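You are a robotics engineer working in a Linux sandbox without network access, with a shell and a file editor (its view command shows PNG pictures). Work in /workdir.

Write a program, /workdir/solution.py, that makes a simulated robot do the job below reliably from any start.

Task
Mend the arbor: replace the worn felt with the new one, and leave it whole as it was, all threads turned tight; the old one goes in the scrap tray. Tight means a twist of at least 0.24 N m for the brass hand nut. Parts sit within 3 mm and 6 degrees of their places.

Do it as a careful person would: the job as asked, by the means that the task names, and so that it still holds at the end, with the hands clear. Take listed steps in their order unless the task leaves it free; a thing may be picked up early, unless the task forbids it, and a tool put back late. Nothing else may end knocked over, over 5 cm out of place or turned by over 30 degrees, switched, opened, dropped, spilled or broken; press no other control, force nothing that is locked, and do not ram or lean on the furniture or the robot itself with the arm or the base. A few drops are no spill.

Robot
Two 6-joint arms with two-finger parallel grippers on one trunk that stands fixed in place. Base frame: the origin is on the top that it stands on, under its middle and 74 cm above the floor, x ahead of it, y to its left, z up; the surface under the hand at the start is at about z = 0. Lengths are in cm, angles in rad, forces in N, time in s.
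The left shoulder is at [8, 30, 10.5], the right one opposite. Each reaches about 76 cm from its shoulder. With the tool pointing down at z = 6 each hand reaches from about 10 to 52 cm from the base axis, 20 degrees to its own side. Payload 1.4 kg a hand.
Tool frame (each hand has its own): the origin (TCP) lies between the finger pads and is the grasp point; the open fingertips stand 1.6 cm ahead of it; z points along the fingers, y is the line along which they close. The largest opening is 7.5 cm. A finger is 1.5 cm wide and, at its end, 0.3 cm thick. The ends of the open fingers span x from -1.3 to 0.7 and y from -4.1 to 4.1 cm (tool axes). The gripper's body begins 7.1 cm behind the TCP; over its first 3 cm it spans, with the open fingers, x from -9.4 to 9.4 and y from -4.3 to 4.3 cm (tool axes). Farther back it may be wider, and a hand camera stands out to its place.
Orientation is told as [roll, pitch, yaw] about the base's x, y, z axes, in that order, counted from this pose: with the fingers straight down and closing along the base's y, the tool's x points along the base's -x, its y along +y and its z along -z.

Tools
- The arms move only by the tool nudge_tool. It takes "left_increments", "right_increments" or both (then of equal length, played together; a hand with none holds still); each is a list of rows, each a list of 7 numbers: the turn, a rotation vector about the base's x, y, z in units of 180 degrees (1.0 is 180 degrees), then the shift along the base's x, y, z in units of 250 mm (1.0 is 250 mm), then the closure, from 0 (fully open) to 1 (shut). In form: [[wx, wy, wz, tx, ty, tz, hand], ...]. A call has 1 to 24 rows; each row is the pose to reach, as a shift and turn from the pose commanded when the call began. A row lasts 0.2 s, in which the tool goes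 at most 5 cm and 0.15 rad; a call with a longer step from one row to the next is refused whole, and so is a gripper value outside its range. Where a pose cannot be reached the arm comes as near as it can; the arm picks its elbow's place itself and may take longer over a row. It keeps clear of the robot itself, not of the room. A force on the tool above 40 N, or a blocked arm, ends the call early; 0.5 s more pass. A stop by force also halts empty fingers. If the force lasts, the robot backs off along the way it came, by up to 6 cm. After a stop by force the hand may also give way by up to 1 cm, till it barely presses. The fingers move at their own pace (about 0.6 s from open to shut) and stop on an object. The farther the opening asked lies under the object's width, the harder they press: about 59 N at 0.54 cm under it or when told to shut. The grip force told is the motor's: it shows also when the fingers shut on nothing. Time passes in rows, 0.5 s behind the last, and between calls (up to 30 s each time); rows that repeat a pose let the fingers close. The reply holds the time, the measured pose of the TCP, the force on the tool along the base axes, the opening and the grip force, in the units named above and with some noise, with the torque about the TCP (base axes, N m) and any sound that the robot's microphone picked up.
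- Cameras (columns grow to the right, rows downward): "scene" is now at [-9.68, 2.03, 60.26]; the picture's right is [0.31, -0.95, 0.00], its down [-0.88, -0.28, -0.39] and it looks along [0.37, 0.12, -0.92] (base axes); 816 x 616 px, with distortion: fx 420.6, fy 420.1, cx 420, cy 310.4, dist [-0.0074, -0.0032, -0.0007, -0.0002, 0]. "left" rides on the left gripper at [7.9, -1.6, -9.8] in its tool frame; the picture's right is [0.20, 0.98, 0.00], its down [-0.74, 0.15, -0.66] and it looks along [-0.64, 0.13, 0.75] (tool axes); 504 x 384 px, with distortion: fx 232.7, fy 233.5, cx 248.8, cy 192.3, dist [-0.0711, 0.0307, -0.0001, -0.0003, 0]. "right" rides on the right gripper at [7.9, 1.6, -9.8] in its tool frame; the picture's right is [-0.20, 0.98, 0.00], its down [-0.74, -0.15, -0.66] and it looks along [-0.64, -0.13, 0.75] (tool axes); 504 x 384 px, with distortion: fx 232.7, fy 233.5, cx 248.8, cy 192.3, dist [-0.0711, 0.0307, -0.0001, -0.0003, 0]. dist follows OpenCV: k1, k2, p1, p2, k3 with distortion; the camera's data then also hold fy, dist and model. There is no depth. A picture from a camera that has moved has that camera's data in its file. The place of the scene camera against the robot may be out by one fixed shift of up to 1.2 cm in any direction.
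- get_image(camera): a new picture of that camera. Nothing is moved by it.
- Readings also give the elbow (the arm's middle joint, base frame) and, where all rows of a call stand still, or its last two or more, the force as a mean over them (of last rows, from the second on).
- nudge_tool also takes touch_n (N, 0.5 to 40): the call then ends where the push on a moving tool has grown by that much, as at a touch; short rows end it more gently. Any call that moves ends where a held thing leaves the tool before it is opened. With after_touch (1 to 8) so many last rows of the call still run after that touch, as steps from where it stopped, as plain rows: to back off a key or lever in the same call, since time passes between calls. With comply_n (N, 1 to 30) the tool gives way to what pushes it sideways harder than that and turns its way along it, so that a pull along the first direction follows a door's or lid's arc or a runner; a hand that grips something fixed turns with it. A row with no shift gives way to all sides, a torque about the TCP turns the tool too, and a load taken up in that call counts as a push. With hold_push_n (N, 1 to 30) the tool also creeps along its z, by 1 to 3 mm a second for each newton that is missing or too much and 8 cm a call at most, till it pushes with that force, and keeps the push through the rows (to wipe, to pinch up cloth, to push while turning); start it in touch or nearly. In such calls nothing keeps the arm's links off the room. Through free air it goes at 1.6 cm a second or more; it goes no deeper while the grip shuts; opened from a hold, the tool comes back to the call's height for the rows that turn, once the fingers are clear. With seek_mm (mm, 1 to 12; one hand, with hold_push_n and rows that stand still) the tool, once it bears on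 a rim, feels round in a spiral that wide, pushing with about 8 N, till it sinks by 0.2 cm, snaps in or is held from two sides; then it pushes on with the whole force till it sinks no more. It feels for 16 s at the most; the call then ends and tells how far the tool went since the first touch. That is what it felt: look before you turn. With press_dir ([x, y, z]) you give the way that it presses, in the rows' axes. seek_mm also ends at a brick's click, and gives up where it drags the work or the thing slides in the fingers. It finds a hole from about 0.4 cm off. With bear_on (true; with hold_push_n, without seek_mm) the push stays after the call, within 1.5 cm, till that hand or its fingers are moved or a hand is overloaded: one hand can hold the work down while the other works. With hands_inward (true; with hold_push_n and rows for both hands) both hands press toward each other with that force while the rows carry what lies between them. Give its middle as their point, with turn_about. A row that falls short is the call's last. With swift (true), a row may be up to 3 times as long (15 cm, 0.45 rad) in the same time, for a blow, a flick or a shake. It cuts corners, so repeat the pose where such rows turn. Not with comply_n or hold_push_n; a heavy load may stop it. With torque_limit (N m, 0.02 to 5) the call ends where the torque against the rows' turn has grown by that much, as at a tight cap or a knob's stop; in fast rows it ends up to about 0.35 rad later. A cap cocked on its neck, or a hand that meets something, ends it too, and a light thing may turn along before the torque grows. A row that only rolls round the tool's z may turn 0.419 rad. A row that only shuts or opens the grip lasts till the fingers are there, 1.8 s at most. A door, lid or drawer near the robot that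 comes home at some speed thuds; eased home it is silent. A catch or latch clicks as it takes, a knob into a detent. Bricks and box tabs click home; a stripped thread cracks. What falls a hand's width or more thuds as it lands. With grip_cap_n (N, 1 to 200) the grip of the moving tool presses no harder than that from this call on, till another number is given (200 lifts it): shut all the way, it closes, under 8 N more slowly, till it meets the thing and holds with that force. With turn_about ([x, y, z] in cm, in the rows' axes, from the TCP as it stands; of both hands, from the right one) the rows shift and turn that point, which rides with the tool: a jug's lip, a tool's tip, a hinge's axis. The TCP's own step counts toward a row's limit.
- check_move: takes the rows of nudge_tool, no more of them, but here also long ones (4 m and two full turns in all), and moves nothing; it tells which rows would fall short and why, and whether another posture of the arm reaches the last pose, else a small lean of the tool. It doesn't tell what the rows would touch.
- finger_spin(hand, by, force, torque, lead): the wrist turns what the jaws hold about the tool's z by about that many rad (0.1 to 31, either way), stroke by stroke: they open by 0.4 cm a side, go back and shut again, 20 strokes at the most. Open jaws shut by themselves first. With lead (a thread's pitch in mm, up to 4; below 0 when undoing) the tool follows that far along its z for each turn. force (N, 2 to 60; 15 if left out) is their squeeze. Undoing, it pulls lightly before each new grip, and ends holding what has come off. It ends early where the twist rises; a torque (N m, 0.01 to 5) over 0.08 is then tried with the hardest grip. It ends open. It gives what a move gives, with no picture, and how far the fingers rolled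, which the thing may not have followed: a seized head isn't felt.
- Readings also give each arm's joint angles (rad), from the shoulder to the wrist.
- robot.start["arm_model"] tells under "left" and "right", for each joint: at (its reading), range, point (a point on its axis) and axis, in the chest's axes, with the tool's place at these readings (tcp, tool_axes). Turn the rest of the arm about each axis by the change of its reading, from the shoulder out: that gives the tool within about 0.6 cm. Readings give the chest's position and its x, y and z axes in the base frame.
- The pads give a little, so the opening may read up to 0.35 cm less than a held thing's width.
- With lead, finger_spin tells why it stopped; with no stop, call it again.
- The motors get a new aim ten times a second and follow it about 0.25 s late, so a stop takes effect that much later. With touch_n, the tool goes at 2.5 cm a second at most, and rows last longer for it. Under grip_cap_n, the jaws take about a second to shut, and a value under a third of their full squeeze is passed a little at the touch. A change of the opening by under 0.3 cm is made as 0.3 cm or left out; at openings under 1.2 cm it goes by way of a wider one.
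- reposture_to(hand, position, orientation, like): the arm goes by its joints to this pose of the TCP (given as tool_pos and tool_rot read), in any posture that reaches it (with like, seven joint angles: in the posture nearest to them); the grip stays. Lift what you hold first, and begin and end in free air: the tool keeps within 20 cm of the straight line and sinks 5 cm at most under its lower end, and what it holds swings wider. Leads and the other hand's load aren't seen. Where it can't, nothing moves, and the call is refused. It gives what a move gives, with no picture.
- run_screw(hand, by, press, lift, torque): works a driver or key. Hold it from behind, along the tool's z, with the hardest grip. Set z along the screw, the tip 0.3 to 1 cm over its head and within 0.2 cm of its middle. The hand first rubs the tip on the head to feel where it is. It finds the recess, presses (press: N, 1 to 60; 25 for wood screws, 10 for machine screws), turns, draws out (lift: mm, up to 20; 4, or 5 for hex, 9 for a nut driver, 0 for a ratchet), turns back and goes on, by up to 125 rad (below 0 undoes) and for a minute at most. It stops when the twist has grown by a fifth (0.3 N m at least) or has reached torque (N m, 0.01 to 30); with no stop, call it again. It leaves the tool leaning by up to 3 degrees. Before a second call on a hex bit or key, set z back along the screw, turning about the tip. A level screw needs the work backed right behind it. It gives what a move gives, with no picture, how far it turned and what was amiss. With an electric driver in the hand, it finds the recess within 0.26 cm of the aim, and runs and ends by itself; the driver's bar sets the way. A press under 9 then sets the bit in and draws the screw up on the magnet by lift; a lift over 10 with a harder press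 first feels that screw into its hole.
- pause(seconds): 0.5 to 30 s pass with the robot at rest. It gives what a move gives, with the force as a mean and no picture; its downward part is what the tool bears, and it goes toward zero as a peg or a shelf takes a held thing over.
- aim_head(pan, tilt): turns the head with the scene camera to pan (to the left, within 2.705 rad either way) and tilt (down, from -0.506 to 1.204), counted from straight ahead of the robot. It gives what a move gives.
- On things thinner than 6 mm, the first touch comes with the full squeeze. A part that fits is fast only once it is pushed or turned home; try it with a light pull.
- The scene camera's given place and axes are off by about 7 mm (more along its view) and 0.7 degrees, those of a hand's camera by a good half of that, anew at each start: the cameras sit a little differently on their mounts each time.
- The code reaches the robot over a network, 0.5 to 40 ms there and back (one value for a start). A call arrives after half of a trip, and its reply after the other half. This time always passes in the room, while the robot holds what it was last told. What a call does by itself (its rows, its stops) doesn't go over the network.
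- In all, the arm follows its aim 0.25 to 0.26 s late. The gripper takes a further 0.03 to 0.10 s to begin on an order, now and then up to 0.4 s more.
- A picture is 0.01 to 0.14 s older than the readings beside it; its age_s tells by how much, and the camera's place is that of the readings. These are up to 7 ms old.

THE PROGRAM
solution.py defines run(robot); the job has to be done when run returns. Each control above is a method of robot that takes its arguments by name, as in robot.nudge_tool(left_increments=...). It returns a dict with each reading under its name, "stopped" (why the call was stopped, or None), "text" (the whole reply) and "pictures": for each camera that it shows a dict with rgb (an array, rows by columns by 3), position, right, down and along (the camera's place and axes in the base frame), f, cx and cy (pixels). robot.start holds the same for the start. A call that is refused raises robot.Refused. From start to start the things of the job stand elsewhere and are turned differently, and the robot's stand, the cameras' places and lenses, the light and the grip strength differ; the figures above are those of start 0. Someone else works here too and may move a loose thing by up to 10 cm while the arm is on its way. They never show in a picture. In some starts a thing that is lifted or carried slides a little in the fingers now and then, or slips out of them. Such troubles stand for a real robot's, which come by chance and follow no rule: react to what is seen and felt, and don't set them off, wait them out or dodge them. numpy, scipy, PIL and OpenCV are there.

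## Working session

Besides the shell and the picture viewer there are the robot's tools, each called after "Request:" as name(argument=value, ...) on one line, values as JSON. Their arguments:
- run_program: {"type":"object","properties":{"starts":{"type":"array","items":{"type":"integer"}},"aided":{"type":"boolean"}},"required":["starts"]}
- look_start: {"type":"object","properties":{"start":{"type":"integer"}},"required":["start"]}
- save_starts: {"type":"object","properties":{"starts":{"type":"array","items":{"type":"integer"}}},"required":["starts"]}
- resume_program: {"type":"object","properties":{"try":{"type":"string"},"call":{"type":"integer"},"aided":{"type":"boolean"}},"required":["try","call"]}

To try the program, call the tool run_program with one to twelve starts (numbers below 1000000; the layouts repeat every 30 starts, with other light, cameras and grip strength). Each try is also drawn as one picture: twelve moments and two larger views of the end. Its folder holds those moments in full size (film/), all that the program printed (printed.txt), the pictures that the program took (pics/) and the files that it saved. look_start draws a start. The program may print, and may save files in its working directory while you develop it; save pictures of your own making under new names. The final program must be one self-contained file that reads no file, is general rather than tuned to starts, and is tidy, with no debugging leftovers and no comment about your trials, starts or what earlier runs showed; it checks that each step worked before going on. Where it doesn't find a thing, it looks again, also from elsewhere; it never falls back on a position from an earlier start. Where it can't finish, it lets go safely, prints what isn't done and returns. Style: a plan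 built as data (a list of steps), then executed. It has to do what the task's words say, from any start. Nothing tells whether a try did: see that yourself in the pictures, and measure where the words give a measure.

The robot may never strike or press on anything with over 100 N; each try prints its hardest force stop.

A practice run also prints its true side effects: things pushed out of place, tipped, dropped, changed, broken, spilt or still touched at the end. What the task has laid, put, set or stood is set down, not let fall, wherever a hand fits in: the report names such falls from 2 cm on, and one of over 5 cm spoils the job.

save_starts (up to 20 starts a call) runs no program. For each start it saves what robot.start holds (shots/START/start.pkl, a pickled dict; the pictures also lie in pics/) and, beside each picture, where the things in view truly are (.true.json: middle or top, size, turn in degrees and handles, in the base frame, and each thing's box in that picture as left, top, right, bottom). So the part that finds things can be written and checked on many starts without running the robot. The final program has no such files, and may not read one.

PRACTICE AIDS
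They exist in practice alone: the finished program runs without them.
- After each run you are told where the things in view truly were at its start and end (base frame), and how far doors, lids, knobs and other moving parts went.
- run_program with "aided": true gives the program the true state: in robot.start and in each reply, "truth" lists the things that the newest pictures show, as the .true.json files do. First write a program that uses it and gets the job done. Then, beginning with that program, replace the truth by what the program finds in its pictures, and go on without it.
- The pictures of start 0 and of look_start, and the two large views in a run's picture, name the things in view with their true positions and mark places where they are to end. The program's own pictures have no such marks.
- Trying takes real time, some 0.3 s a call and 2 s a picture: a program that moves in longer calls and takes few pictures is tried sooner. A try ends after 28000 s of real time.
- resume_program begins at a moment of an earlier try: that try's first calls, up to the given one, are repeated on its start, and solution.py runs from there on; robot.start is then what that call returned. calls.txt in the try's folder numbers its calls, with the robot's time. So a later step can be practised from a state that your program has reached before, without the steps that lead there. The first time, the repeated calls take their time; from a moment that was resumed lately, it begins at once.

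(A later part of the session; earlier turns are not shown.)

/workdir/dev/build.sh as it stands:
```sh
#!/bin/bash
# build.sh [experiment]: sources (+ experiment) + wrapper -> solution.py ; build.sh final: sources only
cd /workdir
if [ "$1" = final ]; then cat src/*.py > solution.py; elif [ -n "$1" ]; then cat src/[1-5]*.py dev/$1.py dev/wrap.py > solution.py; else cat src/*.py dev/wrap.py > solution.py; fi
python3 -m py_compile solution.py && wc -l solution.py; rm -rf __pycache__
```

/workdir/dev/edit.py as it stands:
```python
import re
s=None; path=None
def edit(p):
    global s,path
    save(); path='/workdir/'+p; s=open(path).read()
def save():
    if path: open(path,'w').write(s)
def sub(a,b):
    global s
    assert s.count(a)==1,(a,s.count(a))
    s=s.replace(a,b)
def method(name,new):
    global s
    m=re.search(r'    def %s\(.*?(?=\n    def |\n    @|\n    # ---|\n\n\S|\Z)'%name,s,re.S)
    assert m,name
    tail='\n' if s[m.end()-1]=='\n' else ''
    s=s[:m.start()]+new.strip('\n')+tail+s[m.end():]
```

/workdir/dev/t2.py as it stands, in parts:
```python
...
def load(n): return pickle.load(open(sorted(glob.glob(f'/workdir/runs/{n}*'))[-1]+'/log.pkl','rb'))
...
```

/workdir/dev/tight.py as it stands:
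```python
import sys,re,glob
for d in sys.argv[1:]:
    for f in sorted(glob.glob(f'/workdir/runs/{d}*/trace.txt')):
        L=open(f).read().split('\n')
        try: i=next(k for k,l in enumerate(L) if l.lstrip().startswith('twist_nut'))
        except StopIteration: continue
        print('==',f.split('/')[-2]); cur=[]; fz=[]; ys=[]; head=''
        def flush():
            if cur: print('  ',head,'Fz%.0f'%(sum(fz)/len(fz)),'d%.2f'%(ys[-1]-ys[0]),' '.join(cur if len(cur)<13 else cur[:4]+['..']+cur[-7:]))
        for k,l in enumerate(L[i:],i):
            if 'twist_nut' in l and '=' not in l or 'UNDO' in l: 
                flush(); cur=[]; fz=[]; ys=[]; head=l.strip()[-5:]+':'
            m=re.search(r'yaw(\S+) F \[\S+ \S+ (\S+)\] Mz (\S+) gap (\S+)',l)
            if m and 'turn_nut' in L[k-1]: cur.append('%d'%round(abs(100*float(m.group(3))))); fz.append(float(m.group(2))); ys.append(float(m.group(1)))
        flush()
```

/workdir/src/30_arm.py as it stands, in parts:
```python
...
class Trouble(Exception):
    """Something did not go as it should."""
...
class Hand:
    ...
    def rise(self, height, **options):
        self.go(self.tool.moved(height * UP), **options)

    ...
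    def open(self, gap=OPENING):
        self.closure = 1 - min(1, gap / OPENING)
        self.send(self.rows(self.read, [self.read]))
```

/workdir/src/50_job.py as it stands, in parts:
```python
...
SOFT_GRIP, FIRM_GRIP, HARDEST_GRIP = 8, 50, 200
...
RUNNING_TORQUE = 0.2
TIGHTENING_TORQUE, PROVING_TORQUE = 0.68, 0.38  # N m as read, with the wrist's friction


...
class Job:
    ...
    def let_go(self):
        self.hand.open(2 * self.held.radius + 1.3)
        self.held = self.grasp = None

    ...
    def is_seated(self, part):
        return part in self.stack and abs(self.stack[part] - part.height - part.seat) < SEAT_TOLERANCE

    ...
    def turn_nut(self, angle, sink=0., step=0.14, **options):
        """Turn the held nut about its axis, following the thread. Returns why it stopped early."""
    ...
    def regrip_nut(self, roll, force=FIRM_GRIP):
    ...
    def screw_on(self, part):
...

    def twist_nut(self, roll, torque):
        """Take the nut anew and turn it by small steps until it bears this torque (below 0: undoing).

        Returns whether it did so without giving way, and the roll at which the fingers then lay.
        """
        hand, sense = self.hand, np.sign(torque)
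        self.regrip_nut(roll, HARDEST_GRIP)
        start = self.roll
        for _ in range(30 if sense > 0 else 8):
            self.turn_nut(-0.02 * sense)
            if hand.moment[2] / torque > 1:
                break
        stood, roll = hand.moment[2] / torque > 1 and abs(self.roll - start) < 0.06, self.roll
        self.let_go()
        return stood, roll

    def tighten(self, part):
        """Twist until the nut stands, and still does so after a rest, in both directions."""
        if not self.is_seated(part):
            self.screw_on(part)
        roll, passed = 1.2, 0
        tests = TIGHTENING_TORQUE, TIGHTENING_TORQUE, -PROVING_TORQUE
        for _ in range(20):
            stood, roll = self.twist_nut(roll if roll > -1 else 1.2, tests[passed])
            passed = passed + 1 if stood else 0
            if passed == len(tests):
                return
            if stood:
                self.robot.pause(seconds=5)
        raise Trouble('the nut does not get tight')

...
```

```bash
cd /workdir && python3 - <<'EOF'
exec(open('/workdir/dev/edit.py').read())
edit('src/50_job.py')
sub("TIGHTENING_TORQUE, PROVING_TORQUE = 0.68, 0.38  # N m as read, with the wrist's friction\n",
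"""# Torque (N m as read, with the wrist's friction), how far the hand bears down, how far it may turn.
TWISTS = (0.6, 0.3, 0.6), (0.68, 0., 0.1), (-0.42, 0., 0.08)
""")
method('twist_nut','''
    def twist_nut(self, roll, torque, sink, play):
        """Take the nut anew and turn it by small steps until it bears this torque (below 0: undoing).

        Returns whether it did so within the play, and the roll at which the fingers then lay.
        """
        hand, sense = self.hand, np.sign(torque)
        self.regrip_nut(roll, HARDEST_GRIP)
        start = self.roll
        if sink:
            hand.rise(-sink)
        for _ in range(40):
            if hand.moment[2] / torque > 1 or abs(self.roll - start) > play:
                break
            self.turn_nut(-sense * (0.04 if sink and hand.moment[2] < RUNNING_TORQUE else 0.02))
        stood, roll = hand.moment[2] / torque > 1, self.roll
        self.let_go()
        return stood, roll
''')
method('tighten','''
    def tighten(self, part):
        """Draw the nut up while bearing down on the felt, then prove it both ways with no load."""
        if not self.is_seated(part):
            self.screw_on(part)
        roll, passed = 1.2, 0
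        for _ in range(20):
            stood, roll = self.twist_nut(roll if roll > -1 else 1.2, *TWISTS[passed])
            passed = passed + 1 if stood else 0
            if passed == len(TWISTS):
                return
        raise Trouble('the nut does not get tight')
''')
save()
EOF
sed -i "s/head=l.strip()\[-5:\]+':'/head=' '.join(l.split()[-3:-1])+':'/" dev/tight.py; dev/build.sh x6
```

```text
1399 solution.py
```

Request:
run_program(starts=[11,12,15,16,18,19], aided=true)

```text
start 11: the program ran to its end; ended at 176 s after 162 calls; force stops 0; side effects: none; picture: runs/034_start11/film.png
truly, at the start (base frame, cm): new felt middle [18.7, 18.3, 1.3], turned 60.0 degrees; steel flange middle [19.0, 7.0, 11.5], turned -90.0 degrees; brass hand nut middle [19.0, 7.0, 12.9], turned -90.0 degrees; worn felt middle [19.0, 7.0, 9.7], turned -90.0 degrees; tray top [15.0, -10.0, 0.4], turned -90.0 degrees; leaflet middle [45.0, 14.6, 13.3], turned -82.0 degrees; gauge holder middle [23.0, 50.0, 2.4], turned -90.0 degrees; black clamp knob middle [9.0, 45.0, 1.1], turned 90.0 degrees; blue gauge arm middle [10.4, 53.0, 1.2], turned -86.0 degrees; scrap tray middle [15.0, -10.0, 1.5], turned -90.0 degrees; leaflet middle [41.9, 68.0, 13.3], turned -90.0 degrees; granite gauge stand middle [18.0, 68.0, 9.1], turned -90.0 degrees
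truly, at the end (base frame, cm): new felt middle [18.7, 18.3, 1.3], turned 60.0 degrees; steel flange middle [19.0, 7.0, 11.4], turned -91.0 degrees; brass hand nut middle [19.0, 7.0, 12.9], turned 127.0 degrees; worn felt middle [19.0, 7.0, 9.6], turned -91.0 degrees; tray top [15.0, -10.0, 0.4], turned -90.0 degrees; scrap tray middle [15.0, -10.0, 1.5], turned -90.0 degrees; leaflet middle [45.0, 14.6, 13.3], turned -82.0 degrees; black clamp knob middle [9.0, 45.0, 1.1], turned 90.0 degrees
undo -0.97 -0.77 12 Fz 0 nut 127.0 twists 6
calls 163 real 339 cpu 7 troubles []

start 12: the program ran to its end; ended at 179 s after 160 calls; force stops 0; side effects: none; picture: runs/034_start12/film.png
truly, at the start (base frame, cm): new felt middle [26.2, -0.5, 1.3], turned -84.0 degrees; steel flange middle [19.0, 7.0, 11.5], turned -90.0 degrees; brass hand nut middle [19.0, 7.0, 12.9], turned -90.0 degrees; worn felt middle [19.0, 7.0, 9.7], turned -90.0 degrees; tray top [15.0, -10.0, 0.4], turned -90.0 degrees; gauge holder middle [23.0, 50.0, 2.4], turned -90.0 degrees; leaflet middle [45.6, 6.7, 13.3], turned -94.0 degrees; black clamp knob middle [9.0, 45.0, 1.1], turned 90.0 degrees; blue gauge arm middle [10.4, 53.0, 1.2], turned -86.0 degrees; scrap tray middle [15.0, -10.0, 1.5], turned -90.0 degrees; leaflet middle [41.9, 68.0, 13.3], turned -90.0 degrees; granite gauge stand middle [18.0, 68.0, 9.1], turned -90.0 degrees
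truly, at the end (base frame, cm): new felt middle [26.2, -0.5, 1.3], turned -84.0 degrees; steel flange middle [19.0, 7.0, 11.4], turned -90.0 degrees; brass hand nut middle [19.0, 7.0, 12.9], turned 134.0 degrees; worn felt middle [19.0, 7.0, 9.6], turned -91.0 degrees; tray top [15.0, -10.0, 0.4], turned -90.0 degrees; scrap tray middle [15.0, -10.0, 1.5], turned -90.0 degrees; leaflet middle [45.6, 6.7, 13.3], turned -94.0 degrees; black clamp knob middle [9.0, 45.0, 1.1], turned 90.0 degrees
undo -1.01 -0.8 11 Fz 0 nut 134.0 twists 7
calls 161 real 316 cpu 7 troubles []

start 15: the program ran to its end; ended at 188 s after 162 calls; force stops 0; side effects: none; picture: runs/034_start15/film.png
truly, at the start (base frame, cm): new felt middle [24.6, 24.1, 1.3], turned 174.0 degrees; steel flange middle [19.0, 7.0, 11.5], turned -90.0 degrees; brass hand nut middle [19.0, 7.0, 12.9], turned -90.0 degrees; worn felt middle [19.0, 7.0, 9.7], turned -90.0 degrees; tray top [15.0, -10.0, 0.4], turned -90.0 degrees; leaflet middle [45.0, 10.8, 13.3], turned -98.0 degrees; gauge holder middle [23.0, 50.0, 2.4], turned -90.0 degrees; black clamp knob middle [9.0, 45.0, 1.1], turned 90.0 degrees; blue gauge arm middle [10.4, 53.0, 1.2], turned -86.0 degrees; scrap tray middle [15.0, -10.0, 1.5], turned -90.0 degrees; leaflet middle [41.9, 68.0, 13.3], turned -90.0 degrees; granite gauge stand middle [18.0, 68.0, 9.1], turned -90.0 degrees
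truly, at the end (base frame, cm): new felt middle [24.6, 24.1, 1.3], turned 174.0 degrees; steel flange middle [19.0, 7.0, 11.4], turned -91.0 degrees; brass hand nut middle [19.0, 7.0, 12.9], turned 120.0 degrees; worn felt middle [19.0, 7.0, 9.6], turned -91.0 degrees; tray top [15.0, -10.0, 0.4], turned -90.0 degrees; scrap tray middle [15.0, -10.0, 1.5], turned -90.0 degrees; leaflet middle [45.0, 10.8, 13.3], turned -98.0 degrees; black clamp knob middle [9.0, 45.0, 1.1], turned 90.0 degrees
undo -1.06 -0.88 8 Fz -2 nut 120.0 twists 7
calls 163 real 335 cpu 7 troubles []

start 16: the program ran to its end; ended at 160 s after 125 calls; force stops 0; side effects: none; picture: runs/034_start16/film.png
truly, at the start (base frame, cm): new felt middle [20.2, 22.0, 1.3], turned 122.0 degrees; steel flange middle [19.0, 7.0, 11.5], turned -90.0 degrees; brass hand nut middle [19.0, 7.0, 12.9], turned -90.0 degrees; worn felt middle [19.0, 7.0, 9.7], turned -90.0 degrees; tray top [15.0, -10.0, 0.4], turned -90.0 degrees; leaflet middle [45.4, 15.7, 13.3], turned -72.0 degrees; dial gauge middle [23.0, 50.0, 6.2], turned -90.0 degrees; gauge holder middle [23.0, 50.0, 2.4], turned -90.0 degrees; black clamp knob middle [9.0, 45.0, 1.1], turned 90.0 degrees; blue gauge arm middle [10.4, 53.0, 1.2], turned -86.0 degrees; scrap tray middle [15.0, -10.0, 1.5], turned -90.0 degrees; leaflet middle [41.9, 68.0, 13.3], turned -90.0 degrees; granite gauge stand middle [18.0, 68.0, 9.1], turned -90.0 degrees
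truly, at the end (base frame, cm): new felt middle [20.2, 22.0, 1.3], turned 122.0 degrees; steel flange middle [19.0, 7.0, 11.4], turned -90.0 degrees; brass hand nut middle [19.0, 7.0, 12.9], turned 142.0 degrees; worn felt middle [19.0, 7.0, 9.6], turned -90.0 degrees; tray top [15.0, -10.0, 0.4], turned -90.0 degrees; scrap tray middle [15.0, -10.0, 1.5], turned -90.0 degrees; leaflet middle [45.4, 15.7, 13.3], turned -72.0 degrees; black clamp knob middle [9.0, 45.0, 1.1], turned 90.0 degrees
undo -0.97 -0.75 12 Fz 2 nut 142.0 twists 4
calls 126 real 290 cpu 6 troubles []

start 18: the program ran to its end; ended at 183 s after 168 calls; force stops 0; side effects: none; picture: runs/034_start18/film.png
truly, at the start (base frame, cm): new felt middle [17.6, 19.5, 1.3], turned 21.0 degrees; steel flange middle [19.0, 7.0, 11.5], turned -90.0 degrees; brass hand nut middle [19.0, 7.0, 12.9], turned -90.0 degrees; worn felt middle [19.0, 7.0, 9.7], turned -90.0 degrees; tray top [15.0, -10.0, 0.4], turned -90.0 degrees; leaflet middle [43.7, 18.0, 13.3], turned -76.0 degrees; gauge holder middle [23.0, 50.0, 2.4], turned -90.0 degrees; black clamp knob middle [9.0, 45.0, 1.1], turned 90.0 degrees; scrap tray middle [15.0, -10.0, 1.5], turned -90.0 degrees; blue gauge arm middle [10.4, 53.0, 1.2], turned -86.0 degrees; leaflet middle [41.9, 68.0, 13.3], turned -90.0 degrees; granite gauge stand middle [18.0, 68.0, 9.1], turned -90.0 degrees
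truly, at the end (base frame, cm): new felt middle [17.6, 19.5, 1.3], turned 21.0 degrees; steel flange middle [19.0, 7.0, 11.4], turned -91.0 degrees; brass hand nut middle [19.0, 7.0, 12.9], turned 140.0 degrees; worn felt middle [19.0, 7.0, 9.6], turned -91.0 degrees; tray top [15.0, -10.0, 0.4], turned -90.0 degrees; scrap tray middle [15.0, -10.0, 1.5], turned -90.0 degrees; leaflet middle [43.7, 18.0, 13.3], turned -76.0 degrees; black clamp knob middle [9.0, 45.0, 1.1], turned 90.0 degrees
undo -0.68 -0.12 6 Fz 1 nut 140.0 twists 7
calls 169 real 334 cpu 7 troubles []

start 19: the program ran to its end; ended at 182 s after 157 calls; force stops 0; side effects: none; picture: runs/034_start19/film.png
truly, at the start (base frame, cm): new felt middle [2.6, 10.6, 1.3], turned -62.0 degrees; steel flange middle [19.0, 7.0, 11.5], turned -90.0 degrees; brass hand nut middle [19.0, 7.0, 12.9], turned -90.0 degrees; worn felt middle [19.0, 7.0, 9.7], turned -90.0 degrees; tray top [15.0, -10.0, 0.4], turned -90.0 degrees; dial gauge middle [23.0, 50.0, 6.2], turned -90.0 degrees; gauge holder middle [23.0, 50.0, 2.4], turned -90.0 degrees; leaflet middle [34.1, -0.9, 13.3], turned -88.0 degrees; scrap tray middle [15.0, -10.0, 1.5], turned -90.0 degrees; black clamp knob middle [9.0, 45.0, 1.1], turned 90.0 degrees; leaflet middle [41.9, 68.0, 13.3], turned -90.0 degrees; blue gauge arm middle [10.4, 53.0, 1.2], turned -86.0 degrees; granite gauge stand middle [18.0, 68.0, 9.1], turned -90.0 degrees
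truly, at the end (base frame, cm): new felt middle [2.6, 10.6, 1.3], turned -62.0 degrees; steel flange middle [19.0, 7.0, 11.4], turned -91.0 degrees; brass hand nut middle [19.0, 7.0, 12.9], turned 127.0 degrees; worn felt middle [19.0, 7.0, 9.6], turned -91.0 degrees; tray top [15.0, -10.0, 0.4], turned -90.0 degrees; leaflet middle [34.1, -0.9, 13.3], turned -88.0 degrees; scrap tray middle [15.0, -10.0, 1.5], turned -90.0 degrees; black clamp knob middle [9.0, 45.0, 1.1], turned 90.0 degrees
undo -0.85 -0.6 11 Fz 0 nut 127.0 twists 5
calls 158 real 321 cpu 8 troubles []
```

```bash
cd /workdir && python3 dev/tight.py 034
```

```text
== 034_start11
   0.60 0.30: Fz3 d-0.60 6 2 6 6 .. 6 8 7 11 12 9 11
   0.60 0.30: Fz3 d-0.60 1 3 5 6 .. 12 11 11 9 10 13 15
   0.60 0.30: Fz2 d-0.59 32 19 9 7 .. 52 33 49 60 35 11 35
   0.60 0.30: Fz3 d-0.07 20 44 51 16 65
   0.68 0.00: Fz0 d-0.01 15 37 50 78
   -0.42 0.00: Fz1 d0.02 9 15 26 43
   UNDO: Fz0 d0.14 11 28 38 75 75 82 97 92 93 89 82 77
== 034_start12
   0.60 0.30: Fz1 d-0.62 8 7 9 8 .. 20 19 9 5 14 7 11
   0.60 0.30: Fz1 d-0.50 9 8 14 9 .. 8 9 19 29 55 59 71
   0.68 0.00: Fz-0 d-0.01 13 27 41 59 67 86
   -0.42 0.00: Fz0 d0.09 3 25 31 32 14 12
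   0.60 0.30: Fz2 d-0.14 5 14 10 9 39 55 67
   0.68 0.00: Fz0 d-0.01 10 30 36 49 70
   -0.42 0.00: Fz0 d0.02 15 25 41 46
   UNDO: Fz0 d0.13 16 37 52 57 77 93 95 101 96 88 80
== 034_start15
   0.60 0.30: Fz2 d-0.60 7 9 6 9 .. 10 9 10 19 9 1 9
   0.60 0.30: Fz2 d-0.03 37 56 58 61
   0.68 0.00: Fz0 d-0.13 14 27 40 55 55 50 56 42 38
   0.60 0.30: Fz2 d-0.61 12 7 9 9 .. 25 27 24 25 20 16 7
   0.60 0.30: Fz2 d-0.05 5 29 34 47 57 72
   0.68 0.00: Fz2 d-0.01 16 27 49 61 76
   -0.42 0.00: Fz1 d0.01 9 23 43
   UNDO: Fz-1 d0.04 19 33 39 75 84 84 106 88
== 034_start16
   0.60 0.30: Fz2 d-0.61 44 26 30 8 .. 2 50 60 34 12 12 5
   0.60 0.30: Fz0 d-0.00 24 53 58 73
   0.68 0.00: Fz0 d-0.01 13 35 42 58 77
   -0.42 0.00: Fz1 d0.03 22 22 30 44
   UNDO: Fz2 d0.14 23 31 42 41 69 80 77 85 94 89 97 75
== 034_start18
   0.60 0.30: Fz1 d-0.60 4 7 7 10 .. 17 12 18 6 5 9 8
   0.60 0.30: Fz1 d-0.60 9 8 9 10 .. 8 9 10 12 11 1 11
   0.60 0.30: Fz3 d-0.03 15 52 56 62
   0.68 0.00: Fz0 d-0.12 18 33 40 55 60 62 55 48 43
   0.60 0.30: Fz2 d-0.40 4 36 9 16 .. 25 37 56 51 59 56 67
   0.68 0.00: Fz0 d-0.01 20 30 49 68 80
   -0.42 0.00: Fz0 d0.02 2 17 27 45
   UNDO: Fz1 d0.09 14 24 37 45 68 12
== 034_start19
   0.60 0.30: Fz2 d-0.62 2 1 5 6 .. 9 16 14 4 6 9 1
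   0.60 0.30: Fz2 d-0.61 13 14 4 5 .. 8 0 6 7 10 9 11
   0.60 0.30: Fz3 d-0.59 23 20 24 31 .. 34 36 22 34 48 58 70
   0.68 0.00: Fz1 d-0.01 9 30 49 63 75
   -0.42 0.00: Fz-0 d0.04 3 17 28 38 51
   UNDO: Fz-0 d0.14 15 29 60 69 83 79 85 77 74 70 60
```

```bash
cd /workdir; ls; ls runs | tail -5; wc -l src/*; cat dev/build.sh
```

```text
dev
pics
runs
shots
solution.py
src
start0
v
034_start12
034_start15
034_start16
034_start18
034_start19
  219 src/10_geometry.py
  193 src/20_vision.py
   51 src/25_find.py
  194 src/30_arm.py
   99 src/40_route.py
  543 src/50_job.py
   42 src/60_plan.py
 1341 total
#!/bin/bash
# build.sh [experiment]: sources (+ experiment) + wrapper -> solution.py ; build.sh final: sources only
cd /workdir
if [ "$1" = final ]; then cat src/*.py > solution.py; elif [ -n "$1" ]; then cat src/[1-5]*.py dev/$1.py dev/wrap.py > solution.py; else cat src/*.py dev/wrap.py > solution.py; fi
python3 -m py_compile solution.py && wc -l solution.py; rm -rf __pycache__
```

```bash
cd /workdir; cat src/50_job.py
```

```text
# ---------------------------------------------------------------- the job

GRIP_X = -0.15
SOFT_GRIP, FIRM_GRIP, HARDEST_GRIP = 8, 50, 200
HOVER = 16.8
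STROKE = 3.2
THREAD_START = 13.05
SEAT_TOLERANCE = 0.33
ENTRY_OFFSETS = (0, 0), (0.17, 0), (-0.17, 0), (0, 0.17), (0, -0.17)
ENTRY_WAY = [np.array([radius * np.cos(0.9 * k), radius * np.sin(0.9 * k), -depth]) for k, (radius, depth) in
             enumerate(zip(np.interp(range(24), [3, 11, 18, 23], [0, 0.5, 0.5, 0]), np.interp(range(24), [-1, 3, 23], [0, 0.6, 0.95])))]
RUNNING_TORQUE = 0.2
# Torque (N m as read, with the wrist's friction), how far the hand bears down, how far it may turn.
TWISTS = (0.6, 0.3, 0.6), (0.68, 0., 0.1), (-0.42, 0., 0.08)


def grasp_of(depth):
    """A part's top face in the tool frame, with the fingertips so far down its side."""
    return Pose(np.array([GRIP_X, 0, FINGER_REACH - depth]), TOOL_DOWN)


def apart(a, b):
    return np.linalg.norm((np.asarray(a) - b)[..., :2], axis=-1)


class Job:
    """What is known of the bench, and the things that the hand can do there."""

    def __init__(self, robot):
        self.robot, self.hand = robot, Hand(robot)
        self.arbor = self.tray = self.leaflet = self.bare_mat = None
        self.stack = {part: part.seat + part.height for part in (WORN_FELT, FLANGE, NUT)}
        self.loose = {}
        self.held = self.grasp = None

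    # ------------------------------------------------------------ looking

    def overview(self):
        view = View(self.robot.get_image(camera='scene')['pictures']['scene'])
        view.mat = view.commonest_tint(grid((0, 28), (-20, 28), 0.7))
        return view

    def cover_known(self, view):
        """Leave out what the leaflet, the arbor and the held part hide."""
        view.cover(self.leaflet(leaflet_border(n=40)[:, :3]))
        view.cover(self.arbor(np.vstack([circle(0, 0, z, COLLAR_RADIUS, 12)[:, :3] for z in (2, NEW_FELT.seat)])))
        for part, top in self.stack.items():
            cover_part(view, part, self.arbor @ upright(top * UP))
        return self.cover_held(view)

    def cover_held(self, view):
        if self.held:
            cover_part(view, self.held, self.hand.tool @ self.grasp)
        return view

    def overviews(self):
        """Views from the head, turned one way after another."""
        yield self.overview()
        pan, tilt = self.robot.start['head pan, tilt']
        for turn, lift in ((-0.35, 0), (0.35, 0), (0, 0.2), (0, 0)):
            self.robot.aim_head(pan=pan + turn, tilt=tilt - lift)
            yield self.overview()

    def survey(self):
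        for view in self.overviews():
            found = [find(view, looks, BENCH) for looks in (arbor_looks(self.stack), TRAY_LOOKS, LEAFLET_LOOKS)]
            if all(found):
                self.arbor, self.tray, self.leaflet = map(levelled, found)
                self.map_mat(self.cover_known(view))
                self.spot(NEW_FELT, view, BENCH)
                return
        raise Trouble('the arbor, the tray or the leaflet is not in sight')

    def map_mat(self, view):
        places = grid(*BENCH, 1.5)
        patch = np.vstack([circle(0, 0, 0, radius, 8 * radius)[:, :3] for radius in (1, 2, 3, 4)])
        self.bare_mat = places[view.share(view.likeness(MAT), places[:, None] + patch) > 0.9]

    def spot(self, part, view, area):
        """Note where a loose part lies, if it shows in this area."""
        found = find(view, looks_of(part), area, part.height)
        if found:
            self.loose[part] = found.p
        return bool(found)

    def spot_tray(self, view, area):
        found = find(view, TRAY_LOOKS, area)
        if found:
            self.tray = levelled(found)
        return bool(found)

    def views(self):
        """Views of the bench from one place after another."""
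        yield self.hand.look()
        yield self.overview()
        shoulder = self.hand.chain.points[0]
        for place in (self.hand.tool.p, self.arbor.p, (self.arbor.p + shoulder) / 2 + [6, 3, 0], self.tray.p):
            for roll in (0, 1.5, -1.5):
                if any(self.try_travel([*place[:2], height, roll]) for height in (HOVER, 13, 10)):
                    yield self.hand.look()
            yield self.overview()
        yield from self.overviews()

    def locate(self, part):
        """Look for a part, unless it is known where it is."""
        if part is self.held or part in self.stack or part in self.loose:
            return
        if apart(self.hand.tool.p, self.arbor.p) < 3 and self.on_spindle(part):
            return
        if not (any(self.spot(part, self.cover_known(view), BENCH) for view in self.views()) or self.on_spindle(part)):
            raise Trouble(f'the {part.name} is nowhere to be seen')

    def on_spindle(self, part):
        """Look whether a part has come to rest on the spindle."""
        self.travel([*self.arbor.p[:2], HOVER + 0.3, 0])
        return bool(self.gauge(part, np.arange(part.seat, SPINDLE_TOP + 0.3, 0.3) + part.height))

    def confirm(self, part, view):
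        """Make sure that a loose part lies where it should; if not, it counts as lost."""
        if not self.spot(part, view, around(self.loose.pop(part), 2.5)):
            raise Trouble(f'the {part.name} is not where it should be')

    def check_bench(self, view, place, without=None):
        """Make sure that no loose part has been moved to near this place."""
        for part, known in list(self.loose.items()):
            if part not in (WORN_FELT, without) and self.spot(part, view, around(place, 9)) and apart(self.loose[part], known) > 2:
                raise Trouble(f'the {part.name} has been moved')

    def calibrate(self):
        """Learn where the camera sits on the hand, and how the arm's readings are off, from above the arbor."""
        hand = self.hand
        hand.open()
        toward_shoulder = (hand.chain.points[0] - self.arbor.p) * [1, 1, 0]
        self.travel([*self.arbor.p[:2] + 4 * toward_shoulder[:2] / np.linalg.norm(toward_shoulder), HOVER, 0])
        fit = fit_camera_mount(hand.picture(), hand.told_mount, hand.gap)
        if fit.support < 0.6:
            raise Trouble('the fingers do not show clearly')
        hand.mount = fit.pose
        view = hand.look()
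        hand.mat = view.mat = view.commonest_tint(self.bare_mat)
        plate = arbor_looks(self.stack)._replace(yaws=[heading(self.arbor.R[:, 0])])
        fits = [fit_arbor_afresh(view, self.stack, guess) for guess, _ in likely_places(view, plate, around(self.arbor.p, 5))]
        fit = max(fits, key=lambda fit: fit.support, default=None)
        if fit is None or fit.support < 0.6:
            raise Trouble('the hand does not see the arbor')
        hand.learn(self.arbor @ fit.pose.inverse @ hand.tool)
        for roll in (1.4, -1.4):
            self.travel([*self.arbor.p[:2], HOVER, roll])
            self.sight_arbor(hand.look(), SPINDLE_TOP + 1)

    def sight_arbor(self, view, below=NEW_FELT.seat + 0.1):
        """The arbor's pose as the hand sees it from where it is, by its edges below this height."""
        hand, outline = self.hand, arbor_outline(self.stack, high=below)
        start = self.cover_held(view).slid(outline, self.arbor, 5)[0]
        fit = view.fit(outline, self.arbor, spread(0.15, 0.006), start, hand.tool.p)
        if fit.support < 0.55:
            raise Trouble('the arbor does not look as it should')
        true_tool = self.arbor @ fit.pose.inverse @ hand.tool
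        if not self.held:
            hand.learn(true_tool)
        return hand.tool @ true_tool.inverse @ self.arbor

    def gauge(self, part, tops):
        """See how high the topmost part sits on the spindle, near one of these heights. Returns the arbor's pose, or None."""
        view = self.hand.look()
        arbor = self.sight_arbor(view)
        view, rim = view.from_pose(self.hand.tool @ self.hand.mount), circle(0, 0, -RIM_BEVEL, part.radius, 64)
        fits = [view.fit(lambda eye: rim, arbor @ upright(top * UP), spread(0.05, 0.01, height=0.3), reaches=(5, 4, 3, 2, 2)) for top in tops]
        fit = max(fits, key=lambda fit: fit.support)
        if fit.support < 0.48:
            return None
        self.stack[part] = arbor.inverse(fit.pose.p)[2]
        return arbor

    def regauge(self, part):
        """The same for a part that should be there; if it is not, it counts as lost."""
        arbor = self.gauge(part, self.stack[part] + np.array([0, -0.3, 0.3]))
        if not arbor:
            del self.stack[part]
            raise Trouble(f'the {part.name} does not show in its place on the spindle')
        return arbor

    def check_grasp(self):
        """See how the held part lies in the fingers; returns the view."""
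        hand, part = self.hand, self.held
        if hand.gap < 1.6 * part.radius:
            raise Slip(f'the {part.name} is no longer in the fingers')
        view = hand.look()
        local = View(view.picture, hand.mount)
        cover_hand(local, upright([0, 0, 0]), hand.gap)
        outline = part_outline(part, min(1, (hand.gap + 0.15) / (2 * part.radius)) if part.soft else 1)

        def fit_near(guess, radius, tilt):
            return local.fit(outline, guess, [0.4, 0.02, 0.3, 0.003, tilt, 0.003], local.slid(outline, guess, radius)[0])
        fit = fit_near(self.grasp, 6, 0.08)
        if fit.support < 0.65:
            guesses = [self.grasp.moved([0, 0, sag], [0, tilt, 0]) for sag in (0, 0.5) for tilt in (-0.3, -0.15, 0, 0.15, 0.3)]
            fit = max(fit, *(fit_near(guess, 20, 0.08) for guess in guesses), key=lambda fit: fit.support)
        if fit.support < 0.45:
            raise Askew(f'the {part.name} lies askew in the fingers')
        if np.linalg.norm(self.grasp.way_to(fit.pose)[1]) < 0.05:
            fit = fit_near(Pose(fit.pose.p, self.grasp.R), 2, 0.003)
        self.grasp = fit.pose
        return view

    # ------------------------------------------------------------ getting about

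    @property
    def roll(self):
        return self.router().station(self.hand.tool)[3]

    def solids(self, without=None):
        x, y, z = TRAY
        solids = [box(self.arbor, [0, 0, BOLT_TOP / 2], [*PLATE[:2], BOLT_TOP / 2]),
                  post(self.arbor.p, 0, NEW_FELT.seat, 2.6), post(self.arbor.p, 0, SPINDLE_TOP, 1.2),
                  post([0, 0], 0, 8, 5.7), post([0, 0], 0, 60, 3.5), post(self.hand.chain.points[0], 0, 20, 6.),
                  box(self.leaflet.moved(0, LEAFLET_LEAN * self.leaflet.R[:, 1]), [6, 0, LEAFLET_LENGTH / 2 - 3],
                      [7, LEAFLET_HALF_WIDTH + 0.5, LEAFLET_LENGTH / 2 + 3])]
        for side in (-1, 1):
            solids += [box(self.tray, [side * x, 0, z / 2], [0.4, y, z / 2]), box(self.tray, [0, side * y, z / 2], [x, 0.4, z / 2])]
        solids += [post(self.arbor.p, 0, top, part.radius) for part, top in self.stack.items()]
        return solids + [post(top, 0, top[2], part.radius) for part, top in self.loose.items() if part is not without]

    def router(self, gap=None, without=None):
        shape = hand_shape(self.hand.gap if gap is None else gap)
        if self.held:
            rims = [circle(0, 0, z, share * self.held.radius, 14)[:, :3] for z in (0, -self.held.height) for share in (0.5, 1)]
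            shape = np.vstack([shape, self.grasp(np.vstack(rims))])
        return Router(self.hand, shape, self.solids(without))

    def try_travel(self, station):
        way = self.router().route(np.array(station, float))
        if way:
            self.hand.go(*way, pace=3.2)
        return bool(way)

    def travel(self, station):
        if not self.try_travel(station):
            raise Trouble('there is no clear way')

    def landing(self, stations, router, merit=0.):
        """The best of these low stations to which the hand can come straight down."""
        above = np.c_[stations[:, :2], np.full(len(stations), TRAVEL_HEIGHTS[0]), stations[:, 3]]
        room = np.min([router.clearance(stations + share * (above - stations)) for share in np.linspace(0, 1, 4)], 0)
        merit = merit + np.minimum(room, 2.5) + 2 * np.minimum(room, 0.6) - 0.3 * np.abs(stations[:, 3])
        usable = (room > 0.1) & router.reachable(stations) & router.reachable(above)
        for best in np.flatnonzero(usable)[np.argsort(-merit[usable])][:30]:
            if self.hand.can_follow(router.poses(np.array([above[best], stations[best]]))):
                return above[best], stations[best]
        raise Trouble('the hand cannot get down there')

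    def tool_for(self, underside, part, grasp, yaw):
        """The tool pose that puts a grasped part's underside here, with the part as upright as the wrist allows."""
        tool = pointing_down([0, 0, 0], yaw)
        R = rotation(np.cross(tool.R @ grasp.R[:, 2], UP)) @ tool.R
        lever = grasp(-part.height * UP)
        R = self.hand.nearest(Pose(underside - R @ lever, R)).R
        return Pose(underside - R @ lever, R)

    def on_axis(self, arbor, underside, part, grasp, roll):
        yaw = self.hand.chain.bearing(self.arbor.p) + roll
        return arbor @ self.arbor.inverse @ self.tool_for(self.arbor(underside * UP), part, grasp, yaw)

    def steer(self, aim, tolerance, tries=4):
        """Look and move until the tool is where aim() wants it."""
        for _ in range(tries):
            goal = aim()
            shift, turn = self.hand.tool.way_to(goal)
            if np.linalg.norm(shift * [1, 1, 0.6]) < tolerance and np.linalg.norm(turn[:2]) < 0.015:
                break
            self.hand.go(goal, pace=1., dither=True)
        return goal

    def rise_to(self, height, pace=1.):
        if self.hand.tool.p[2] < height - 0.3:
            self.hand.rise(height - self.hand.tool.p[2], pace=pace)

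    # ------------------------------------------------------------ taking and laying down

    def grip(self, part, grasp, force=None):
        self.hand.shut(force or (SOFT_GRIP if part.soft else FIRM_GRIP))
        if not 0.8 < self.hand.gap / (2 * part.radius) < 1.04:
            raise Trouble(f'the fingers did not close on the {part.name}')
        self.held, self.grasp = part, grasp.moved(0, [0, -self.hand.tool.R[2, 0], 0])

    def let_go(self):
        self.hand.open(2 * self.held.radius + 1.3)
        self.held = self.grasp = None

    def fetch(self, part):
        if self.held is part and part not in self.stack:
            return
        self.locate(part)
        if part not in self.stack:
            self.pick_up(part)
        elif part is NUT:
            self.unscrew()
        else:
            self.take_off(part)

    def lift_off(self):
        del self.stack[self.held]
        self.rise_to(HOVER, 0.8)
        self.check_grasp()

    def take_off(self, part):
        hand, grasp = self.hand, grasp_of(part.grip_depth)
        hand.open()
        self.travel([*self.arbor.p[:2], HOVER, 0])
        self.steer(lambda: self.on_axis(self.sight_arbor(hand.look()), self.stack[part] - part.height, part, grasp, 0), 0.1)
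        self.grip(part, grasp)
        self.lift_off()

    def pick_up(self, part):
        hand = self.hand
        hand.open()
        rolls = np.linspace(-ROLL_LIMIT, ROLL_LIMIT, 21)
        depths = np.array([part.grip_depth, 0.8])
        stations = np.array([[*self.loose[part] + (FINGER_REACH - depth) * UP, roll] for depth in depths for roll in rolls])
        above, low = self.landing(stations, self.router(without=part), np.repeat(depths, len(rolls)))
        self.travel(above)
        depth, yaw = self.loose[part][2] + FINGER_REACH - low[2], heading(-hand.tool.R[:, 0])

        def aim(height):
            view = self.cover_known(hand.look())
            self.check_bench(view, low, part)
            self.confirm(part, view)
            return self.tool_for(self.loose[part] + (height - part.height) * UP, part, grasp_of(depth), yaw)
        hand.go(self.steer(lambda: aim(depth + 0.5), 0.15).moved(-(depth + 0.5) * UP), pace=0.6)
        hand.go(aim(0), pace=0.6)
        self.grip(part, grasp_of(depth))
        del self.loose[part]
        self.rise_to(TRAVEL_HEIGHTS[0])
        self.check_grasp()

    def come_over(self, places, floor, merit=0.):
        """Carry the held part to above the best of these places; returns that place."""
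        height, rolls = floor + self.held.height + self.grasp.p[2], np.linspace(-1.6, 1.6, 9)
        stations = np.array([[*place[:2], height, roll] for place in places for roll in rolls])
        above, low = self.landing(stations, self.router(OPENING), np.repeat(merit + np.zeros(len(places)), len(rolls)))
        self.travel(above)
        return np.array([*low[:2], floor])

    def set_down(self, place):
        hand, part = self.hand, self.held
        goal = self.tool_for(place, part, self.grasp, heading(-hand.tool.R[:, 0]))
        hand.go(goal.moved(UP), pace=1.5)
        hand.go(goal.moved(-0.15 * UP), pace=0.3)
        self.let_go()
        self.loose[part] = place + part.height * UP
        self.rise_to(TRAVEL_HEIGHTS[0], 1.5)
        self.confirm(part, self.cover_known(hand.look()))

    def bare_place(self):
        """Carry the held part to above a bare place on the mat; returns that place."""
        places = self.bare_mat[apart(self.bare_mat, self.arbor.p) < 20]
        crowding = sum(np.maximum(0, 10 - apart(places, top)) for top in self.loose.values())
        openness = (apart(places[:, None], self.bare_mat) < 5).sum(1) / 20
        place = self.come_over(places, 0., openness - crowding - 0.1 * apart(places, self.arbor.p))
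        self.check_bench(self.cover_known(self.hand.look()), place)
        return place

    def lay_aside(self, part):
        self.locate(part)
        if part not in self.loose:
            self.fetch(part)
            place = self.bare_place()
            self.check_grasp()
            self.set_down(place)

    def in_tray(self, part):
        return part in self.loose and np.all(np.abs(self.tray.inverse(self.loose[part])[:2]) < TRAY[:2] - part.radius / 2)

    def scrap(self, part):
        self.locate(part)
        if self.in_tray(part):
            return
        self.fetch(part)
        place = self.come_over([self.tray.p], TRAY_FLOOR)
        if not self.spot_tray(self.cover_known(self.check_grasp()), around(place, 2.5)):
            any(self.spot_tray(self.cover_known(view), BENCH) for view in self.views())
            raise Trouble('the tray is not where it was')
        self.set_down(self.tray(TRAY_FLOOR * UP))

    # ------------------------------------------------------------ the spindle

    def aim_over_spindle(self, underside, roll):
        arbor = self.sight_arbor(self.check_grasp())
        return self.on_axis(arbor, underside, self.held, self.grasp, roll)

    def enter_spindle(self, roll):
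        """Bring the held part's hole onto the spindle's end, circling with a light push as it comes down."""
        hand = self.hand
        self.travel([*self.arbor.p[:2], HOVER + 0.3, roll])
        for offset in ENTRY_OFFSETS:
            self.steer(lambda: self.aim_over_spindle(SPINDLE_TOP + 0.35, roll) @ upright([*offset, 0]), 0.08, 5)
            start = hand.tool
            hand.go(*(start.moved(way) for way in ENTRY_WAY))
            if hand.tool.way_to(self.aim_over_spindle(SPINDLE_TOP - 0.18, roll))[0][2] > 0:
                return
            hand.rise(1., pace=0.4)
        raise Askew(f'the {self.held.name} does not go onto the spindle')

    def is_seated(self, part):
        return part in self.stack and abs(self.stack[part] - part.height - part.seat) < SEAT_TOLERANCE

    def slip_on(self, part):
        self.locate(part)
        if not self.is_seated(part):
            self.fetch(part)
            self.enter_spindle(0)
            self.hand.go(self.on_axis(self.arbor, part.seat - 0.1, part, self.grasp, 0), pace=0.4)
            self.let_go()
            self.stack[part] = part.seat + part.height
            self.rise_to(self.stack[part] + 3.5, 1.5)
            self.regauge(part)
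            if not self.is_seated(part):
                raise Trouble(f'the {part.name} is not on its seat')
        self.stack[part] = part.seat + part.height
        self.rise_to(HOVER, 1.5)

    # ------------------------------------------------------------ the thread

    def turn_nut(self, angle, sink=0., step=0.14, **options):
        """Turn the held nut about its axis, following the thread. Returns why it stopped early."""
        start = self.hand.tool
        hub = start(self.grasp.p)
        poses = [start.moved((share * angle * THREAD_PITCH / (2 * np.pi) - sink) * UP, share * angle * UP, hub)
                 for share in np.linspace(0, 1, 1 + int(np.ceil(abs(angle) / step)))[1:]]
        stopped = self.hand.follow(poses, **options)
        turned = wrap(start.way_to(self.hand.tool)[1][2] - angle / 2) + angle / 2
        self.stack[NUT] = max(NUT.seat + NUT.height, self.stack[NUT] + turned * THREAD_PITCH / (2 * np.pi))
        return stopped

    def regrip_nut(self, roll, force=FIRM_GRIP):
        hand, grasp = self.hand, grasp_of(NUT.grip_depth)
        if self.held:
            self.let_go()
        if apart(hand.tool.p, self.arbor.p) < 0.6 and hand.tool.p[2] < self.stack[NUT] + FINGER_REACH:
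            rolls = np.linspace(self.roll, roll, 2 + int(abs(roll - self.roll) / 0.143))[1:]
            hand.go(*(self.on_axis(self.arbor, self.stack[NUT] - NUT.height, NUT, grasp, between) for between in rolls))
        else:
            hand.open()
            self.travel([*self.arbor.p[:2], HOVER + 0.3, roll])
        for _ in range(3):
            arbor = self.regauge(NUT)
            goal = self.on_axis(arbor, self.stack[NUT] - NUT.height, NUT, grasp, roll)
            miss = np.linalg.norm(goal.p - hand.tool.p)
            if miss > 0.12:
                hand.go(goal, pace=1.)
            if miss < 0.5:
                break
        self.grip(NUT, grasp, force)

    def nut_comes_off(self):
        """Pull lightly; the hand goes back if the nut stays."""
        hand, start = self.hand, self.hand.tool
        hand.rise(0.6, pace=0.2)
        if hand.tool.p[2] - start.p[2] > 0.35:
            return True
        hand.rise(-0.6, pace=0.3)
        return False

    def unscrew(self):
        for _ in range(24):
            self.regrip_nut(-STROKE / 2)
            self.turn_nut(STROKE)
            if self.stack[NUT] - NUT.height > THREAD_START - 0.15 and self.nut_comes_off():
                return self.lift_off()
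        raise Trouble('the nut does not come off')

    def screw_on(self, part):
        self.locate(part)
        if part not in self.stack:
            self.fetch(part)
            self.enter_spindle(STROKE / 2)
            self.stack[part] = THREAD_START + part.height
            self.turn_nut(-STROKE)
            if self.nut_comes_off():
                self.lift_off()
                raise Trouble('the thread has not taken')
        for _ in range(24):
            self.regrip_nut(STROKE / 2)
            last = self.is_seated(part)
            if self.turn_nut(-STROKE, 0.1, 0.05 if last else 0.14, torque_limit=RUNNING_TORQUE) and last:
                return
        raise Trouble('the nut does not run down to its seat')

    def twist_nut(self, roll, torque, sink, play):
        """Take the nut anew and turn it by small steps until it bears this torque (below 0: undoing).

        Returns whether it did so within the play, and the roll at which the fingers then lay.
        """
        hand, sense = self.hand, np.sign(torque)
        self.regrip_nut(roll, HARDEST_GRIP)
        start = self.roll
        if sink:
            hand.rise(-sink)
        for _ in range(40):
            if hand.moment[2] / torque > 1 or abs(self.roll - start) > play:
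                break
            self.turn_nut(-sense * (0.04 if sink and hand.moment[2] < RUNNING_TORQUE else 0.02))
        stood, roll = hand.moment[2] / torque > 1, self.roll
        self.let_go()
        return stood, roll

    def tighten(self, part):
        """Draw the nut up while bearing down on the felt, then prove it both ways with no load."""
        if not self.is_seated(part):
            self.screw_on(part)
        roll, passed = 1.2, 0
        for _ in range(20):
            stood, roll = self.twist_nut(roll if roll > -1 else 1.2, *TWISTS[passed])
            passed = passed + 1 if stood else 0
            if passed == len(TWISTS):
                return
        raise Trouble('the nut does not get tight')

    # ------------------------------------------------------------ ending and mending

    def withdraw(self):
        self.hand.open()
        self.rise_to(HOVER + 0.5)

    def recover(self, trouble):
        """Come back to a state from which a step can be tried again."""
        hand, part = self.hand, self.held
        if part and (part in self.stack or hand.gap < 1.6 * part.radius or isinstance(trouble, Slip)):
            self.let_go()
        if not self.held:
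            hand.open()
        if self.arbor:
            self.rise_to(HOVER + 0.3 if apart(hand.tool.p, self.arbor.p) < 3 else TRAVEL_HEIGHTS[0])
        if self.held and isinstance(trouble, Askew):
            self.set_down(self.bare_place())

    def give_up(self):
        """Lay down what the hand holds, and take the hand away from it."""
        for _ in range(3):
            with suppress(Trouble, self.robot.Refused):
                return self.recover(Askew())
```

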